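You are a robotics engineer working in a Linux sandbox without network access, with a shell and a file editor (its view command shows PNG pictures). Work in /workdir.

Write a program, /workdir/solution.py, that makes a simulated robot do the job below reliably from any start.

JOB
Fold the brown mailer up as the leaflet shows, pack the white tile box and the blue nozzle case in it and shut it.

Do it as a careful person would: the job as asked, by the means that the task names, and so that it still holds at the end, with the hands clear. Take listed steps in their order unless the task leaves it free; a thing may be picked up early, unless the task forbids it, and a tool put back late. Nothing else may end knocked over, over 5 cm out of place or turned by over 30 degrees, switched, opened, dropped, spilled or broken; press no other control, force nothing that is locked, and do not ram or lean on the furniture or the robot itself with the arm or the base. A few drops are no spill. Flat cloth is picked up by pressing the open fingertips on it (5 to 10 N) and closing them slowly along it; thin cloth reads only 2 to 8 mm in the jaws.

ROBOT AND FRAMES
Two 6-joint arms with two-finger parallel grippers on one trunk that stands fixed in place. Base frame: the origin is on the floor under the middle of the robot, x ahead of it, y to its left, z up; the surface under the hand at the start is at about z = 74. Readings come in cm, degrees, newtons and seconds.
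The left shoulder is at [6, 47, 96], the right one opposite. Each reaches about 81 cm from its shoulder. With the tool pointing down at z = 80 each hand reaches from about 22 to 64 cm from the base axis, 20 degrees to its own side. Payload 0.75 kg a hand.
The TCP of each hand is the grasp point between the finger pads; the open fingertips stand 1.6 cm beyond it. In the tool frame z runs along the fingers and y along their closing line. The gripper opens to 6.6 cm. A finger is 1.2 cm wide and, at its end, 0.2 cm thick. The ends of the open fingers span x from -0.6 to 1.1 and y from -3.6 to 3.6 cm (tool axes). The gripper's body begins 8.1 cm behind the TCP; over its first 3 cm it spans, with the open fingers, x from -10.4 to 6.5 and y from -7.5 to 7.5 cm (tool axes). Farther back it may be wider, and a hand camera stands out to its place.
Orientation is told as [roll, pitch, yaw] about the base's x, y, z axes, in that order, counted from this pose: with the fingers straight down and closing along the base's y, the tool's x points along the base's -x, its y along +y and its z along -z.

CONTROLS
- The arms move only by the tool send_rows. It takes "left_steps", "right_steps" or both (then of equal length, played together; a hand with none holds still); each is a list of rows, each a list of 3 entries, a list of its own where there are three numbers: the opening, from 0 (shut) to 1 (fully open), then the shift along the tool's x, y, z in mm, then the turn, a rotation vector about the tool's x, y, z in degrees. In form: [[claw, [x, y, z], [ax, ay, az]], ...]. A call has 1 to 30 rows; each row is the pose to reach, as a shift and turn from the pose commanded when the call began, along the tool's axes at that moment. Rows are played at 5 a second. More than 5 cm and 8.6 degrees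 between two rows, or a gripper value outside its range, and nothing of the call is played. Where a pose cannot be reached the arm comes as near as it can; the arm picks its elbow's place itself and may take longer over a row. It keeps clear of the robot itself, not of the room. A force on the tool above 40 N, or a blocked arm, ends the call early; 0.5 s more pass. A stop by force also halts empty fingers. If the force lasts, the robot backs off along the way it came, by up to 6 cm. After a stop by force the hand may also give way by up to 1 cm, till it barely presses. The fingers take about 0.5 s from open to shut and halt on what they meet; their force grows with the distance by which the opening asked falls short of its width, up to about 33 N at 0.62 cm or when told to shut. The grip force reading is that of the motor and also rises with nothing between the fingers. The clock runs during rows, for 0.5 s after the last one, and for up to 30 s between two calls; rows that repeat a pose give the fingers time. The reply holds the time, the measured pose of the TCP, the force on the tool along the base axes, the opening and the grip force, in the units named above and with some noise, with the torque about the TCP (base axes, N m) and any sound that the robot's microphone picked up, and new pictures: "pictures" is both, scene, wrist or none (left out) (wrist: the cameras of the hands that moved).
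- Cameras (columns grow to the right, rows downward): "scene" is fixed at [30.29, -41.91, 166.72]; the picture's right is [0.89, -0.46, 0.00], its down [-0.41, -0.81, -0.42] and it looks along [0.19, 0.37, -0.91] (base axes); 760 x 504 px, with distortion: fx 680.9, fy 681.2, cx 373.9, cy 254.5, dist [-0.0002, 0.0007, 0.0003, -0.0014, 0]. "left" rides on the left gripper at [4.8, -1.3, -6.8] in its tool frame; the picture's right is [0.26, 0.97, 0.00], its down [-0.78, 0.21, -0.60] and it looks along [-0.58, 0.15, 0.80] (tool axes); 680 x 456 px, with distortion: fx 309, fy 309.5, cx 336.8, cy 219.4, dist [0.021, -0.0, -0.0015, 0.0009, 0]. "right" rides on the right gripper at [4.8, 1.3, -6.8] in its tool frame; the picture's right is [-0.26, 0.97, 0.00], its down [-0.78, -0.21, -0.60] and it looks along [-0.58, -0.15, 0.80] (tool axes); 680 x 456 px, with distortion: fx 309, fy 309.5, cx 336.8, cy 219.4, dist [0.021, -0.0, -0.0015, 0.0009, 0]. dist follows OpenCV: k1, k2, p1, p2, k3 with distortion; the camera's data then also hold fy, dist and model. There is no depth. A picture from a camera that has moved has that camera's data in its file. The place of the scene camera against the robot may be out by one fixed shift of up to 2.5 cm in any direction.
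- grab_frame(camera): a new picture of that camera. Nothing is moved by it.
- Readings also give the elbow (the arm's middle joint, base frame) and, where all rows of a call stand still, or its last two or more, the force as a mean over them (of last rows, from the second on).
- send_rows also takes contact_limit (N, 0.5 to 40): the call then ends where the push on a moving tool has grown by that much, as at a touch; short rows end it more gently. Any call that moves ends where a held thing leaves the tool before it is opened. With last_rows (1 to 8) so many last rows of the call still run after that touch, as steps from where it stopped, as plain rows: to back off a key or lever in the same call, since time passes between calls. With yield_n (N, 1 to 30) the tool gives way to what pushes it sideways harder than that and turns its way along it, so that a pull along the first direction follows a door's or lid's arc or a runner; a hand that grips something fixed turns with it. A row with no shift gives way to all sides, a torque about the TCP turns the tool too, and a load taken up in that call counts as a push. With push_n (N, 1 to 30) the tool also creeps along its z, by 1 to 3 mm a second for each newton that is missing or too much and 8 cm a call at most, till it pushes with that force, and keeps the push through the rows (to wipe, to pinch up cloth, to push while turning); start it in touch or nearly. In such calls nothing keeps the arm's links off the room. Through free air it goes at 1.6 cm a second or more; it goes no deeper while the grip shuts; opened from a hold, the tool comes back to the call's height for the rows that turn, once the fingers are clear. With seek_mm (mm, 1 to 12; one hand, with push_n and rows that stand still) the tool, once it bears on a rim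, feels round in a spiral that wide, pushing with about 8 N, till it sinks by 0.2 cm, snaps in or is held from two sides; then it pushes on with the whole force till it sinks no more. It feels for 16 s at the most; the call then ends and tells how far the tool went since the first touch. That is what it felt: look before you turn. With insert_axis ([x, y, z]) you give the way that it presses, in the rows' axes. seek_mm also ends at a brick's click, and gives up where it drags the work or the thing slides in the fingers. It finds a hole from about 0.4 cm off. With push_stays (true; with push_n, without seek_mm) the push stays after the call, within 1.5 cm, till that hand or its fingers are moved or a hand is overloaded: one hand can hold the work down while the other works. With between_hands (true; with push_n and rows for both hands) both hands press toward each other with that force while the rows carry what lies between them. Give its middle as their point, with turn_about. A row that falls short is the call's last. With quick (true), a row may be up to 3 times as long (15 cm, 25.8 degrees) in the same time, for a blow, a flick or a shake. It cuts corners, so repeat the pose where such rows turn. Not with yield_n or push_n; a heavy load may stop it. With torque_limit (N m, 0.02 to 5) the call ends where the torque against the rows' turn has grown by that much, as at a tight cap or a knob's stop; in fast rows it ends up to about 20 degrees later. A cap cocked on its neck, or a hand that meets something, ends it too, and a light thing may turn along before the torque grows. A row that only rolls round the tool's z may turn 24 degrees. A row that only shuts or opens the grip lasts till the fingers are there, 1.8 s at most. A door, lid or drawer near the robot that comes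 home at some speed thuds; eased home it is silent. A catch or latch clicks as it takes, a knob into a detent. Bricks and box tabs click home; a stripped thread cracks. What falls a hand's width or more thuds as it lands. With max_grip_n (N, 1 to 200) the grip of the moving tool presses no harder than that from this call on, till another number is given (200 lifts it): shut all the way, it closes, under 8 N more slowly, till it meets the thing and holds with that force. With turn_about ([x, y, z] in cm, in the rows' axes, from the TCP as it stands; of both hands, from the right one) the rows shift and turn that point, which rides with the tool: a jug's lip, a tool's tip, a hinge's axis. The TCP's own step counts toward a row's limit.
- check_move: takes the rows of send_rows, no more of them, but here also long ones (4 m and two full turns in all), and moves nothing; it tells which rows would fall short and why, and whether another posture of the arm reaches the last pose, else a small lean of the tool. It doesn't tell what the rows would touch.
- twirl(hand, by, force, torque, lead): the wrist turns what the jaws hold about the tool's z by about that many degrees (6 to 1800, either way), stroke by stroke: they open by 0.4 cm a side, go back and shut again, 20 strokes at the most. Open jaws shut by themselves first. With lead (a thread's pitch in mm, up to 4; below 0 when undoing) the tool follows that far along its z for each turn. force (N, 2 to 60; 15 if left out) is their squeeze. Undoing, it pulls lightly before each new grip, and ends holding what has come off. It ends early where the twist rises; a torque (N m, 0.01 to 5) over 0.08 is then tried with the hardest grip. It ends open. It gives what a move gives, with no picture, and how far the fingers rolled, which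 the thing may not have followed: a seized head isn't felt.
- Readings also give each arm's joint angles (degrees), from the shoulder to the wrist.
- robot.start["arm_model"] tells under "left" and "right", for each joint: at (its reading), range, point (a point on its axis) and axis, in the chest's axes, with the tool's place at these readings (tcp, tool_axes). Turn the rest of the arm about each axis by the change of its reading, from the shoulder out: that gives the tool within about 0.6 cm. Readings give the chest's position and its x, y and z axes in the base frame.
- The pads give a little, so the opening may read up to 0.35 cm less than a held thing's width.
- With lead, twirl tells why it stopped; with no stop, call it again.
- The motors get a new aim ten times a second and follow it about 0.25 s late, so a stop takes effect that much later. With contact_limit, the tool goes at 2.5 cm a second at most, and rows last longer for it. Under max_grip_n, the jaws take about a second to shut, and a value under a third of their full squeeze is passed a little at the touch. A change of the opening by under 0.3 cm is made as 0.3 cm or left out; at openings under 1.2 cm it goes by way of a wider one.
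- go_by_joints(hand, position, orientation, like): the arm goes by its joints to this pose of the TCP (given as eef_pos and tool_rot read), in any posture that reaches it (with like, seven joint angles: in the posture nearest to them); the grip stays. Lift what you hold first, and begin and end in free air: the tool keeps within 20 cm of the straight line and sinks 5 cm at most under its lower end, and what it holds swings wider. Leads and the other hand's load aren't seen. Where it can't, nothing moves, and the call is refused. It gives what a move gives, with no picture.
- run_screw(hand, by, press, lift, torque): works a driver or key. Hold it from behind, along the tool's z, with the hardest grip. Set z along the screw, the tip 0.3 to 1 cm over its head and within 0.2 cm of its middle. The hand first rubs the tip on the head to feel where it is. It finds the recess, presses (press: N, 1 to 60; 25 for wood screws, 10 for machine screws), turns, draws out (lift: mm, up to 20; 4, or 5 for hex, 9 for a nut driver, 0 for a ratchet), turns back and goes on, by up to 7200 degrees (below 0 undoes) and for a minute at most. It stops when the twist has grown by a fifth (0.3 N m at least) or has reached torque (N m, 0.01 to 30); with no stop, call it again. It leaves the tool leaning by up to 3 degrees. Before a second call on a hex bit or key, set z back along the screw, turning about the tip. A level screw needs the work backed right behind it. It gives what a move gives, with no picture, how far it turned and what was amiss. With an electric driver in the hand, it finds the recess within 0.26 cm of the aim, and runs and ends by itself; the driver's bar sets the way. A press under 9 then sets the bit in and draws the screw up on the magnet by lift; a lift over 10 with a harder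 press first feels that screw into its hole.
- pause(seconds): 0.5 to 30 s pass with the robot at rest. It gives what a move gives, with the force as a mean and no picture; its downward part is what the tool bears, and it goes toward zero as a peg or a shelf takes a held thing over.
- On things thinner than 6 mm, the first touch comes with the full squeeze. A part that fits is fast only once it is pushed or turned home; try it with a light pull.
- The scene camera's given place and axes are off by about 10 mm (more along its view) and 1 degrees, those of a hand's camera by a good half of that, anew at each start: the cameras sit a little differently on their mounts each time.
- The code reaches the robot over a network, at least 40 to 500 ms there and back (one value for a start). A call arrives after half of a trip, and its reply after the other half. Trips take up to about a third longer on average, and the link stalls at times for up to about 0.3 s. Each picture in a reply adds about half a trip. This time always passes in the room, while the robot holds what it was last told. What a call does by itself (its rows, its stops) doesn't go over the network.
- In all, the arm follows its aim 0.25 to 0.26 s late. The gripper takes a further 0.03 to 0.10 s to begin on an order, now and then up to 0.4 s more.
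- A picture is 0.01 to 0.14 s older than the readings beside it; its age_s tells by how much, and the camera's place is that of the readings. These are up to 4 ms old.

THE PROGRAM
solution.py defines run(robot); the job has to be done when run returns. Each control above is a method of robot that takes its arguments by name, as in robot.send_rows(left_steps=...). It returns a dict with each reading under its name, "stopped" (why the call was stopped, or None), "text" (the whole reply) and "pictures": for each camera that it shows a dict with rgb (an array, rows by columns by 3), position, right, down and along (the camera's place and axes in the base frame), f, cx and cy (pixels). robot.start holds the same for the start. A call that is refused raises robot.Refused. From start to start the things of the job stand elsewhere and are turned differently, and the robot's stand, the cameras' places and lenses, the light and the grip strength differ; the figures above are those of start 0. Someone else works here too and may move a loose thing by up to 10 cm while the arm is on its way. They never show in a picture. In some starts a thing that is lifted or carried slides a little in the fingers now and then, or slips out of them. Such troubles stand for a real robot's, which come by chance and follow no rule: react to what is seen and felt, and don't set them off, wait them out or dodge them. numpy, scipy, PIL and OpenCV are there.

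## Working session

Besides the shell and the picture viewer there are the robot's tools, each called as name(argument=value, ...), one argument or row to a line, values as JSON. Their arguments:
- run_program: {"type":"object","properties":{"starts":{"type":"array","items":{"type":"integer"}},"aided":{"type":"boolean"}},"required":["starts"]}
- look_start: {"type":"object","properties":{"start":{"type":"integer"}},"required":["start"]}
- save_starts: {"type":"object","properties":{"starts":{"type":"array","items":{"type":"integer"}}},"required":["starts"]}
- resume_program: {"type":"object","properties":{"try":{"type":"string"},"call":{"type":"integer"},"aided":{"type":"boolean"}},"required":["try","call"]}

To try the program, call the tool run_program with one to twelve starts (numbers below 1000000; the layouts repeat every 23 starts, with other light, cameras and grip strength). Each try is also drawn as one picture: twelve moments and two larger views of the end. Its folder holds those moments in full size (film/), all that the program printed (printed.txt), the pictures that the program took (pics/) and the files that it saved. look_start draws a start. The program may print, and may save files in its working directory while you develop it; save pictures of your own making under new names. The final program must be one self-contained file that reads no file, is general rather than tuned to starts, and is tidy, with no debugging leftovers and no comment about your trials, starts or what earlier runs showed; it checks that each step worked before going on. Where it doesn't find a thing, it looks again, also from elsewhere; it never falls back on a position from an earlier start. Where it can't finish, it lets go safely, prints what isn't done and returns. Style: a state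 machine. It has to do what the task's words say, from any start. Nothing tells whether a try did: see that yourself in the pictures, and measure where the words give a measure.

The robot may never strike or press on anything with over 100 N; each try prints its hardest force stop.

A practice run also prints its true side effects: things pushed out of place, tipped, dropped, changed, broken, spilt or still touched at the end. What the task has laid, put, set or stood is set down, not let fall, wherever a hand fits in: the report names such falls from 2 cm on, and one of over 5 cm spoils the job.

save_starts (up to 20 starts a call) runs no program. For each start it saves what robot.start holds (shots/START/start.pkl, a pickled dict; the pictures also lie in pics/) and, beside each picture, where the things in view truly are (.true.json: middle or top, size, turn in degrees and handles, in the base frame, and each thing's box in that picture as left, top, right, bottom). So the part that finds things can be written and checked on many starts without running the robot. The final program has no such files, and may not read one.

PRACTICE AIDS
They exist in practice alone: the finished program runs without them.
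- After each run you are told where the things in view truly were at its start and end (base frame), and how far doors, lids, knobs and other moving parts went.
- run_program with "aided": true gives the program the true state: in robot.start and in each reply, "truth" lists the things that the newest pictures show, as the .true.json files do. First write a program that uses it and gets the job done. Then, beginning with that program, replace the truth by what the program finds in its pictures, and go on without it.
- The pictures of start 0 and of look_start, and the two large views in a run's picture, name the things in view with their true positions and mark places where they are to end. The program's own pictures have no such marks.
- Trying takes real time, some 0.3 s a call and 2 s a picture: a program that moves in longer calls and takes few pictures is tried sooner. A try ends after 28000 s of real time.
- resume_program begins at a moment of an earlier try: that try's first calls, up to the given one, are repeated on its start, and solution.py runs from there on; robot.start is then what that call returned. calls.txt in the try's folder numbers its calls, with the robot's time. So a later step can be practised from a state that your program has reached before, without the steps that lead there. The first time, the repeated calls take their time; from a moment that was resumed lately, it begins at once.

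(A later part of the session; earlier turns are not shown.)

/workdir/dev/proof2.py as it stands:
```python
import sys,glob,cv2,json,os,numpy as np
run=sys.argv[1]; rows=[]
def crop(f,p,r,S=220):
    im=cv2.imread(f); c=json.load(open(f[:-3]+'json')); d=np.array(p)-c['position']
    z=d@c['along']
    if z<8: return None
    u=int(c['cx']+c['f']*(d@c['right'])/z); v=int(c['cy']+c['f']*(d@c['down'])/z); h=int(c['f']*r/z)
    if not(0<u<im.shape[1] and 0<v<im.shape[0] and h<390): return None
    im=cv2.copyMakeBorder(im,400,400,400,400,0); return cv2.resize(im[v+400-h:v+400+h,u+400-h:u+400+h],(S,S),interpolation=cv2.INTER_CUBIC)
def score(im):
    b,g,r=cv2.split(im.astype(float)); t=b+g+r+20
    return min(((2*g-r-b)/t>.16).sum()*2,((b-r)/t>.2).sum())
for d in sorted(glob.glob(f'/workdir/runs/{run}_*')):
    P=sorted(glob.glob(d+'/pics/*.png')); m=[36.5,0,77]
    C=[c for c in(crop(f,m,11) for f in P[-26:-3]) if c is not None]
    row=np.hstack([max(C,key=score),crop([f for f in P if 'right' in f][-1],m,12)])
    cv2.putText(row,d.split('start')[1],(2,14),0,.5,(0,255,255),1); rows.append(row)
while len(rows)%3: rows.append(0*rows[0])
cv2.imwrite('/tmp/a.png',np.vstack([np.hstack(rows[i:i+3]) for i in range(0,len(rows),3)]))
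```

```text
truly, at the start (base frame, cm): brown mailer middle [39.2, -17.6, 74.1], turned -97.0 degrees; white tile box middle [43.8, 12.0, 74.8], turned -64.0 degrees; brown mailer inside top [39.6, -17.7, 74.3], turned -97.0 degrees; blue nozzle case middle [60.2, -37.0, 74.9], turned -65.0 degrees; brown mailer right outer wall middle [37.9, -28.9, 74.1], turned to -0.0 degrees (shut 90.0, open 0.0); brown mailer right wall top middle [37.6, -32.3, 74.1], turned to -0.0 degrees (shut 90.0, open 0.0); brown mailer right inner wall middle [37.2, -35.6, 74.1], turned to -0.0 degrees (shut 90.0, open 0.0); brown mailer right front ear middle [30.6, -26.7, 74.1], turned to -0.0 degrees (shut 90.0, open 0.0); brown mailer right back ear middle [45.6, -28.4, 74.1], turned to 0.0 degrees (shut 90.0, open 0.0); brown mailer front wall middle [31.6, -16.7, 74.1], turned to 0.0 degrees (shut 90.0, open 0.0); brown mailer left front ear middle [32.9, -6.8, 74.1], turned to -0.0 degrees (shut 90.0, open 0.0); brown mailer back wall middle [46.9, -18.5, 74.1], turned to -0.0 degrees (shut 90.0, open 0.0); brown mailer left inner wall middle [41.3, 0.3, 74.1], turned to -0.0 degrees (shut 90.0, open 0.0); brown mailer right lid wing middle [53.3, -28.7, 74.1], turned to 0.0 degrees (shut 90.0, open 0.0); brown mailer left wall top middle [40.9, -2.9, 74.1], turned to -0.0 degrees (shut 90.0, open 0.0); brown mailer left outer wall middle [40.5, -6.3, 74.1], turned to -0.0 degrees (shut 90.0, open 0.0)
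truly, at the end (base frame, cm): brown mailer middle [37.0, 0.0, 74.1], turned -94.0 degrees; brown mailer right wall top middle [36.5, -8.0, 80.2], turned to 94.1 degrees (shut 90.0, open 0.0); brown mailer left wall top middle [37.6, 8.0, 80.2], turned to 94.7 degrees (shut 90.0, open 0.0); brown mailer right outer wall middle [36.5, -8.3, 77.2], turned to 89.6 degrees (shut 90.0, open 0.0); brown mailer left outer wall middle [37.6, 8.4, 77.2], turned to 89.6 degrees (shut 90.0, open 0.0); brown mailer right lid wing middle [36.7, -7.2, 77.8], turned to 89.4 degrees (shut 90.0, open 0.0); brown mailer right inner wall middle [36.5, -7.6, 77.2], turned to 85.2 degrees (shut 90.0, open 0.0); brown mailer left lid wing middle [37.7, 7.2, 77.8], turned to 90.6 degrees (shut 90.0, open 0.0); brown mailer left inner wall middle [37.6, 7.7, 77.2], turned to 84.7 degrees (shut 90.0, open 0.0); brown mailer lid middle [37.1, 0.0, 80.0], turned to 91.5 degrees (shut 90.0, open 0.0); brown mailer front wall middle [32.4, 0.4, 77.2], turned to 89.2 degrees (shut 90.0, open 0.0); brown mailer tuck flap middle [32.7, 0.4, 77.1], turned to 88.1 degrees (shut 90.0, open 0.0); brown mailer back wall middle [41.6, -0.3, 77.2], turned to 91.3 degrees (shut 90.0, open 0.0)
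truly, parts that move: brown mailer right outer wall turns from 90 (shut) to 0 (open) degrees: -0 at the start, -0 to 90.4 on the way, 89.6 at the end; brown mailer right wall top turns from 90 (shut) to 0 (open) degrees: -0 at the start, -0 to 98.4 on the way, 94.1 at the end; brown mailer right inner wall turns from 90 (shut) to 0 (open) degrees: -0 at the start, -0 to 118.7 on the way, 85.2 at the end; brown mailer right front ear turns from 90 (shut) to 0 (open) degrees: -0 at the start, -0 to 172 on the way, 89.4 at the end; brown mailer right back ear turns from 90 (shut) to 0 (open) degrees: 0 at the start, -18.6 to 172 on the way, 89.4 at the end; brown mailer front wall turns from 90 (shut) to 0 (open) degrees: 0 at the start, 0 to 129 on the way, 89.2 at the end; brown mailer left front ear turns from 90 (shut) to 0 (open) degrees: -0 at the start, -0 to 172 on the way, 89.4 at the end; brown mailer back wall turns from 90 (shut) to 0 (open) degrees: -0 at the start, -0 to 143.8 on the way, 91.3 at the end
The mailer is folded, packed and shut.

start 231: the program ran to its end; ended at 874 s after 490 calls; force stops 0; side effects: none; picture: runs/089_start231/film.png
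truly, at the start (base frame, cm): brown mailer middle [26.6, -0.1, 74.1], turned -106.0 degrees; white tile box middle [27.5, 28.8, 74.8], turned -115.0 degrees; brown mailer inside top [27.0, -0.2, 74.3], turned -106.0 degrees; blue nozzle case middle [49.0, -28.3, 74.9], turned -108.0 degrees; brown mailer right lid wing middle [38.5, -13.4, 74.1], turned to 0.0 degrees (shut 90.0, open 0.0); brown mailer right back ear middle [31.0, -11.8, 74.1], turned to 0.0 degrees (shut 90.0, open 0.0); brown mailer left wall top middle [30.8, 14.1, 74.1], turned to -0.0 degrees (shut 90.0, open 0.0); brown mailer left inner wall middle [31.7, 17.3, 74.1], turned to -0.0 degrees (shut 90.0, open 0.0); brown mailer left outer wall middle [29.8, 10.9, 74.1], turned to -0.0 degrees (shut 90.0, open 0.0); brown mailer right wall top middle [22.5, -14.2, 74.1], turned to -0.0 degrees (shut 90.0, open 0.0); brown mailer right inner wall middle [21.5, -17.4, 74.1], turned to -0.0 degrees (shut 90.0, open 0.0); brown mailer right outer wall middle [23.4, -11.0, 74.1], turned to -0.0 degrees (shut 90.0, open 0.0); brown mailer lid middle [41.3, -4.4, 74.1], turned to -0.0 degrees (shut 90.0, open 0.0); brown mailer left back ear middle [36.7, 7.4, 74.1], turned to 0.0 degrees (shut 90.0, open 0.0); brown mailer left front ear middle [22.2, 11.7, 74.1], turned to -0.0 degrees (shut 90.0, open 0.0); brown mailer back wall middle [34.0, -2.2, 74.1], turned to -0.0 degrees (shut 90.0, open 0.0)
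truly, at the end (base frame, cm): brown mailer left wall top middle [36.9, 8.4, 80.2], turned to 92.7 degrees (shut 90.0, open 0.0); brown mailer right wall top middle [35.7, -7.6, 80.2], turned to 94.7 degrees (shut 90.0, open 0.0); brown mailer left outer wall middle [37.0, 8.8, 77.2], turned to 89.6 degrees (shut 90.0, open 0.0); brown mailer left lid wing middle [37.1, 7.5, 77.8], turned to 91.4 degrees (shut 90.0, open 0.0); brown mailer left inner wall middle [36.9, 8.1, 77.3], turned to 86.6 degrees (shut 90.0, open 0.0); brown mailer right outer wall middle [35.6, -7.9, 77.2], turned to 89.6 degrees (shut 90.0, open 0.0); brown mailer right inner wall middle [35.7, -7.2, 77.2], turned to 84.6 degrees (shut 90.0, open 0.0); brown mailer right lid wing middle [35.9, -6.6, 77.8], turned to 93.2 degrees (shut 90.0, open 0.0); brown mailer lid middle [36.3, 0.4, 80.0], turned to 91.5 degrees (shut 90.0, open 0.0); brown mailer front wall middle [31.6, 0.8, 77.2], turned to 89.2 degrees (shut 90.0, open 0.0); brown mailer tuck flap middle [31.9, 0.8, 77.1], turned to 88.1 degrees (shut 90.0, open 0.0); brown mailer back wall middle [40.9, 0.1, 77.2], turned to 91.3 degrees (shut 90.0, open 0.0)
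truly, parts that move: brown mailer right lid wing turns from 90 (shut) to 0 (open) degrees: 0 at the start, 0 to 172 on the way, 93.2 at the end; brown mailer right back ear turns from 90 (shut) to 0 (open) degrees: 0 at the start, -22.5 to 172 on the way, 89.4 at the end; brown mailer left wall top turns from 90 (shut) to 0 (open) degrees: -0 at the start, -0.1 to 99.8 on the way, 92.7 at the end; brown mailer left inner wall turns from 90 (shut) to 0 (open) degrees: -0 at the start, -0 to 111.6 on the way, 86.6 at the end; brown mailer left outer wall turns from 90 (shut) to 0 (open) degrees: -0 at the start, -0 to 90.5 on the way, 89.6 at the end; brown mailer right wall top turns from 90 (shut) to 0 (open) degrees: -0 at the start, -0 to 99.2 on the way, 94.7 at the end; brown mailer right inner wall turns from 90 (shut) to 0 (open) degrees: -0 at the start, -0 to 117.1 on the way, 84.6 at the end; brown mailer right outer wall turns from 90 (shut) to 0 (open) degrees: -0 at the start, -0 to 90.5 on the way, 89.6 at the end
The mailer is folded, packed and shut.

start 232: the program ran to its end; ended at 735 s after 464 calls; force stops 0; side effects: none; picture: runs/089_start232/film.png
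truly, at the start (base frame, cm): brown mailer middle [35.6, -19.1, 74.1], turned -79.0 degrees; white tile box middle [44.7, 13.2, 74.8], turned -81.0 degrees; brown mailer inside top [36.0, -19.0, 74.3], turned -79.0 degrees; blue nozzle case middle [57.6, -42.1, 74.9], turned -77.0 degrees; brown mailer left inner wall middle [32.1, -1.4, 74.1], turned to -0.0 degrees (shut 90.0, open 0.0); brown mailer right front ear middle [30.2, -30.4, 74.1], turned to -0.0 degrees (shut 90.0, open 0.0); brown mailer left wall top middle [32.7, -4.6, 74.1], turned to -0.0 degrees (shut 90.0, open 0.0); brown mailer right wall top middle [38.6, -33.6, 74.1], turned to -0.0 degrees (shut 90.0, open 0.0); brown mailer right inner wall middle [39.2, -36.8, 74.1], turned to -0.0 degrees (shut 90.0, open 0.0); brown mailer right outer wall middle [37.9, -30.3, 74.1], turned to -0.0 degrees (shut 90.0, open 0.0); brown mailer left outer wall middle [33.4, -7.9, 74.1], turned to -0.0 degrees (shut 90.0, open 0.0); brown mailer left back ear middle [41.1, -7.8, 74.1], turned to 0.0 degrees (shut 90.0, open 0.0); brown mailer left front ear middle [26.3, -10.8, 74.1], turned to -0.0 degrees (shut 90.0, open 0.0); brown mailer front wall middle [28.1, -20.6, 74.1], turned to 0.0 degrees (shut 90.0, open 0.0); brown mailer right back ear middle [45.0, -27.4, 74.1], turned to 0.0 degrees (shut 90.0, open 0.0); brown mailer left lid wing middle [48.7, -6.9, 74.1], turned to 0.0 degrees (shut 90.0, open 0.0)
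truly, at the end (base frame, cm): brown mailer middle [35.8, -0.9, 74.1], turned -94.0 degrees; brown mailer right wall top middle [35.3, -8.9, 80.3], turned to 89.4 degrees (shut 90.0, open 0.0); brown mailer left wall top middle [36.3, 7.1, 80.3], turned to 87.9 degrees (shut 90.0, open 0.0); brown mailer right outer wall middle [35.3, -9.3, 77.2], turned to 89.5 degrees (shut 90.0, open 0.0); brown mailer right lid wing middle [35.6, -8.1, 77.8], turned to 90.0 degrees (shut 90.0, open 0.0); brown mailer right inner wall middle [35.3, -8.6, 77.3], turned to 89.9 degrees (shut 90.0, open 0.0); brown mailer left outer wall middle [36.4, 7.4, 77.2], turned to 89.5 degrees (shut 90.0, open 0.0); brown mailer left inner wall middle [36.3, 6.7, 77.3], turned to 91.4 degrees (shut 90.0, open 0.0); brown mailer left lid wing middle [36.5, 6.2, 77.8], turned to 90.0 degrees (shut 90.0, open 0.0); brown mailer lid middle [35.9, -0.9, 80.0], turned to 91.5 degrees (shut 90.0, open 0.0); brown mailer front wall middle [31.1, -0.6, 77.2], turned to 89.2 degrees (shut 90.0, open 0.0); brown mailer tuck flap middle [31.4, -0.7, 77.1], turned to 88.1 degrees (shut 90.0, open 0.0); brown mailer back wall middle [40.4, -1.2, 77.2], turned to 91.2 degrees (shut 90.0, open 0.0)
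truly, parts that move: brown mailer left inner wall turns from 90 (shut) to 0 (open) degrees: -0 at the start, -0 to 118.6 on the way, 91.4 at the end; brown mailer right front ear turns from 90 (shut) to 0 (open) degrees: -0 at the start, -0 to 172 on the way, 89.4 at the end; brown mailer left wall top turns from 90 (shut) to 0 (open) degrees: -0 at the start, -0 to 98.6 on the way, 87.9 at the end; brown mailer right wall top turns from 90 (shut) to 0 (open) degrees: -0 at the start, -0 to 99.2 on the way, 89.4 at the end; brown mailer right inner wall turns from 90 (shut) to 0 (open) degrees: -0 at the start, -0 to 118 on the way, 89.9 at the end; brown mailer right outer wall turns from 90 (shut) to 0 (open) degrees: -0 at the start, -0 to 90.4 on the way, 89.5 at the end; brown mailer left outer wall turns from 90 (shut) to 0 (open) degrees: -0 at the start, -0 to 90.5 on the way, 89.5 at the end; brown mailer left back ear turns from 90 (shut) to 0 (open) degrees: 0 at the start, -19.1 to 124.1 on the way, 89.4 at the end
The mailer is folded, packed and shut.
```

```bash
cd /workdir && cmp solution.py dev/versions/final_088.py && echo same && wc -l solution.py && python3 dev/proof2.py 089 && ls -la /tmp/a.png
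```

```text
same
1920 solution.py
-rw-r--r-- 1 agent agent 1586648 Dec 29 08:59 /tmp/a.png
```

View /tmp/a.png

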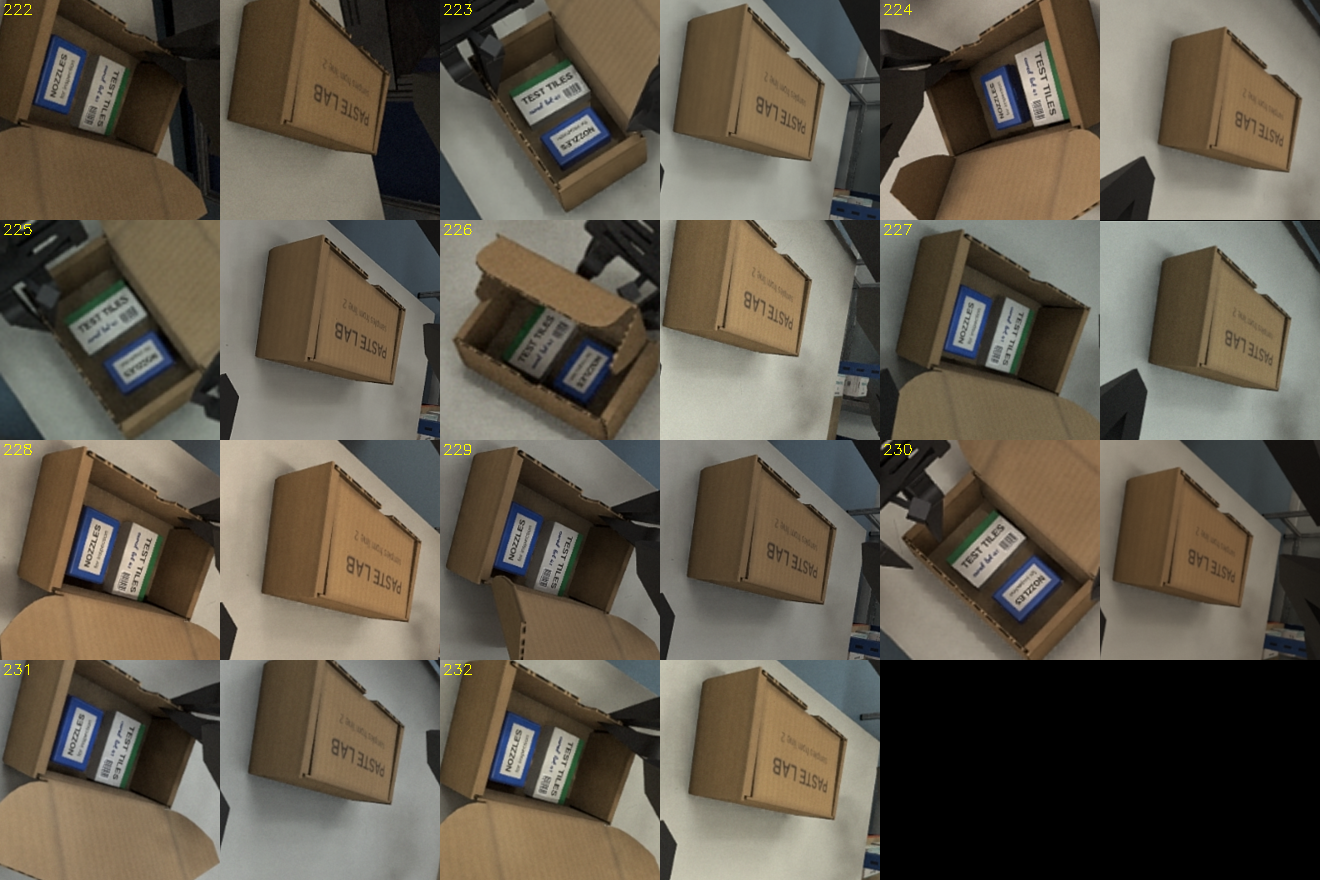

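```bash
cd /workdir && ls -d */ && ls -d */089_* 2>/dev/null; cat dev/proof2.py
```

```text
dev/
pics/
runs/
shots/
src/
start0/
runs/089_start222
runs/089_start223
runs/089_start224
runs/089_start225
runs/089_start226
runs/089_start227
runs/089_start228
runs/089_start229
runs/089_start230
runs/089_start231
runs/089_start232
import sys,glob,cv2,json,os,numpy as np
run=sys.argv[1]; rows=[]
def crop(f,p,r,S=220):
    im=cv2.imread(f); c=json.load(open(f[:-3]+'json')); d=np.array(p)-c['position']
    z=d@c['along']
    if z<8: return None
    u=int(c['cx']+c['f']*(d@c['right'])/z); v=int(c['cy']+c['f']*(d@c['down'])/z); h=int(c['f']*r/z)
    if not(0<u<im.shape[1] and 0<v<im.shape[0] and h<390): return None
    im=cv2.copyMakeBorder(im,400,400,400,400,0); return cv2.resize(im[v+400-h:v+400+h,u+400-h:u+400+h],(S,S),interpolation=cv2.INTER_CUBIC)
def score(im):
    b,g,r=cv2.split(im.astype(float)); t=b+g+r+20
    return min(((2*g-r-b)/t>.16).sum()*2,((b-r)/t>.2).sum())
for d in sorted(glob.glob(f'/workdir/runs/{run}_*')):
    P=sorted(glob.glob(d+'/pics/*.png')); m=[36.5,0,77]
    C=[c for c in(crop(f,m,11) for f in P[-26:-3]) if c is not None]
    row=np.hstack([max(C,key=score),crop([f for f in P if 'right' in f][-1],m,12)])
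    cv2.putText(row,d.split('start')[1],(2,14),0,.5,(0,255,255),1); rows.append(row)
while len(rows)%3: rows.append(0*rows[0])
cv2.imwrite('/tmp/a.png',np.vstack([np.hstack(rows[i:i+3]) for i in range(0,len(rows),3)]))
```

```bash
cd /workdir && cat runs/089_start222/printed.txt | head -60; echo ----; grep -n -i -E "stop|force" runs/089_start222/calls.txt | head -20; echo ----; for d in runs/088_* runs/089_*; do echo "$d: $(tail -n 2 $d/printed.txt | tr '\n' '|' | cut -c1-150)"; done
```

```text
Could not fold the front wall up: a move was cut short (stopped in row 6 (right hand): the force on the tool passed its limit at 41 N (the readings are from after the stop); the commanded pose is now the measured one).
The mailer is folded, packed and shut.
----
----
runs/088_start210: The mailer is folded, packed and shut.|
runs/088_start211: The mailer is folded, packed and shut.|
runs/088_start212: The mailer is folded, packed and shut.|
runs/088_start213: The mailer is folded, packed and shut.|
runs/088_start214: The mailer is folded, packed and shut.|
runs/088_start215: The mailer is folded, packed and shut.|
runs/088_start216: The mailer is folded, packed and shut.|
runs/088_start217: The mailer is folded, packed and shut.|
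runs/088_start218: The mailer is folded, packed and shut.|
runs/088_start219: The mailer is folded, packed and shut.|
runs/088_start220: The mailer is folded, packed and shut.|
runs/088_start221: The mailer is folded, packed and shut.|
runs/089_start222: Could not fold the front wall up: a move was cut short (stopped in row 6 (right hand): the force on the tool passed its limit at 41 N (the readings ar
runs/089_start223: The mailer is folded, packed and shut.|
runs/089_start224: The mailer is folded, packed and shut.|
runs/089_start225: The mailer is folded, packed and shut.|
runs/089_start226: The mailer is folded, packed and shut.|
runs/089_start227: The mailer is folded, packed and shut.|
runs/089_start228: The mailer is folded, packed and shut.|
runs/089_start229: The mailer is folded, packed and shut.|
runs/089_start230: The mailer is folded, packed and shut.|
runs/089_start231: The mailer is folded, packed and shut.|
runs/089_start232: The mailer is folded, packed and shut.|
```

```bash
cd /workdir && python3 -m py_compile solution.py && echo compiles; grep -n -E "open\(|imread|imwrite|pickle|np\.load|truth|TODO|debug|start [0-9]" solution.py; echo ---; grep -n -E "^import|^from" solution.py; echo ---; tail -n 70 solution.py
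```

```text
compiles
---
1:import copy
2:import cv2
3:import numpy as np
4:from collections import Counter, namedtuple
5:from contextlib import suppress
6:from enum import Enum
7:from scipy.optimize import least_squares
8:from scipy.spatial import cKDTree
9:from scipy.spatial.transform import Rotation
---
        if lid < -15:
            self.take_wall(other)
        self.travel({hand: [tuck_key(hand, lid, tuck, .5, y=12)]})
        self.go({hand: [tuck_key(hand, lid, tuck, .5), tuck_key(hand, lid, tuck, .2)]}, step=1.5)
        self.pinch(hand, tuck_key(hand, lid, tuck), 25)
        self.mailer.expect("tuck", 45, 20)
        if self.holder:
            self.go({hand: [tuck_key(hand, -40, angle) for angle in (20, 40, 60, 85) if angle > tuck]}, dwell=1)
            self.leave_wall()
            self.travel({other: [self.vantage(other)]})
        self.mailer.expect("lid", 0, 20)
        stages = ((-20, 85, 2), (0, 85, 3), (15, 80, 3), (28, 75, 2.5), (36, 75, 2), (42, 85, 2))
        self.go({hand: [tuck_key(hand, a, b, 0, -press * EZ) for a, b, press in stages if a > min(lid, 40)]})
        self.mailer.expect("lid", 47, 5)
        self.mailer.expect("tuck", 75, 8)
        self.look(other)
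        self.place_backstop(other)
        creasing = tuck_key(hand, 42, 102, 0, vec(2.3, 0, -1.5))
        self.go({hand: [creasing], other: [backstop_key(other, push=1.8)]}, dwell=1)
        self.go({hand: [tuck_key(hand, 22, 55), tuck_key(hand, 18, 52, .25)], other: [backstop_key(other)]}, dwell=1)
        self.go({hand: [tuck_key(hand, 16, 52, .25, y=12)]}, step=1.5)
        self.mailer.expect("lid", 11, 10)
        self.mailer.expect("tuck", 52, 10)
        self.inspect(hand)
        require(self.mailer["tuck"] > 35, "it has sprung back")

    def lead_tuck_in(self, hand):
        """Lead the tuck flap in behind the front wall with one finger, till the other finger bears on the lid."""
        other, s = OTHER[hand], SIDE[hand]
        if norm(self.key(other).p - backstop_key(other).p) > 3:
            self.place_backstop(other, hand)
        lid, tuck = self.mailer["back"] + self.mailer["lid"] - 90, self.mailer["tuck"]
        above = guide_key(hand, lid, tuck, 12, 1, 2.5)
        self.travel({hand: [shifted(above, vec(0, 9 * s, 2)), above]})
        self.go({hand: [guide_key(hand, lid, tuck, 12, 1, .6)]}, step=1.5)
        self.settle(hand)
        self.mailer.expect("lid", 55, 20)
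        self.mailer.expect("tuck", 65, 20)
        # The angles of lid and tuck flap, and the hand's lean and opening.
        stages = ((22, 54, 12, 1), (31, 58, 12, 1), (38, 63, 12, 1), (43, 70, 12, 1), (46, 78, 13, 1), (48, 88, 15, 1),
                  (49, 98, 17, 1), (50, 108, 20, .9), (52, 113, 21, .8), (56, 113, 21, .8), (60, 111, 21, .8))
        for stage in stages:
            if sum(stage[:2]) > lid + tuck:
                key = guide_key(hand, *stage, force=guide_force(*stage[:2]))
                self.go({hand: [key], other: [backstop_key(other, push=.8 * key.force[0])]}, step=.4, dwell=1)
        self.go({hand: [lid_key(hand, 61, 18, .8, 3.5)]}, step=.4, dwell=1)
        self.go({hand: [lid_key(hand, 62, 12, 1, 4)], other: [backstop_key(other)]}, step=.3, turn=3, dwell=1)
        self.go({other: [backstop_key(other, 2), backstop_key(other, 2.7, 7)]}, step=1.5)

    def shut(self, hand):
        """Press the lid home, then see from low down that it stays level with the walls."""
        if self.mailer["back"] + self.mailer["lid"] < 152:
            self.lead_tuck_in(hand)
        else:
            self.travel({hand: [shifted(lid_key(hand, 66, 0, 1, 0), 3 * EZ)]})
        for angle, lean, press in ((66, 0, 4.5), (75, -8, 5), (84, -10, 6), (91, -10, 8), (92, -10, 12)):
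            self.go({hand: [lid_key(hand, angle, lean, 1, press)]}, step=.4, turn=4, dwell=1)
        pressed_to = self.at(hand)[2]
        self.lift(hand, 8 * EZ)
        flaps = ("tuck", "left wing", "right wing")
        for crease in ("lid", *flaps):
            self.mailer.expect(crease, 90, 25)
        self.inspect(*SIDE, elevation=34)
        require(pressed_to < 7.2, "it does not go all the way down")
        require(self.mailer["back"] + self.mailer["lid"] > 173, "it has sprung open")
        require(min(self.mailer[flap] for flap in flaps) > 60, "a flap has stayed outside")


def run(robot):
    Job(robot).run()
```

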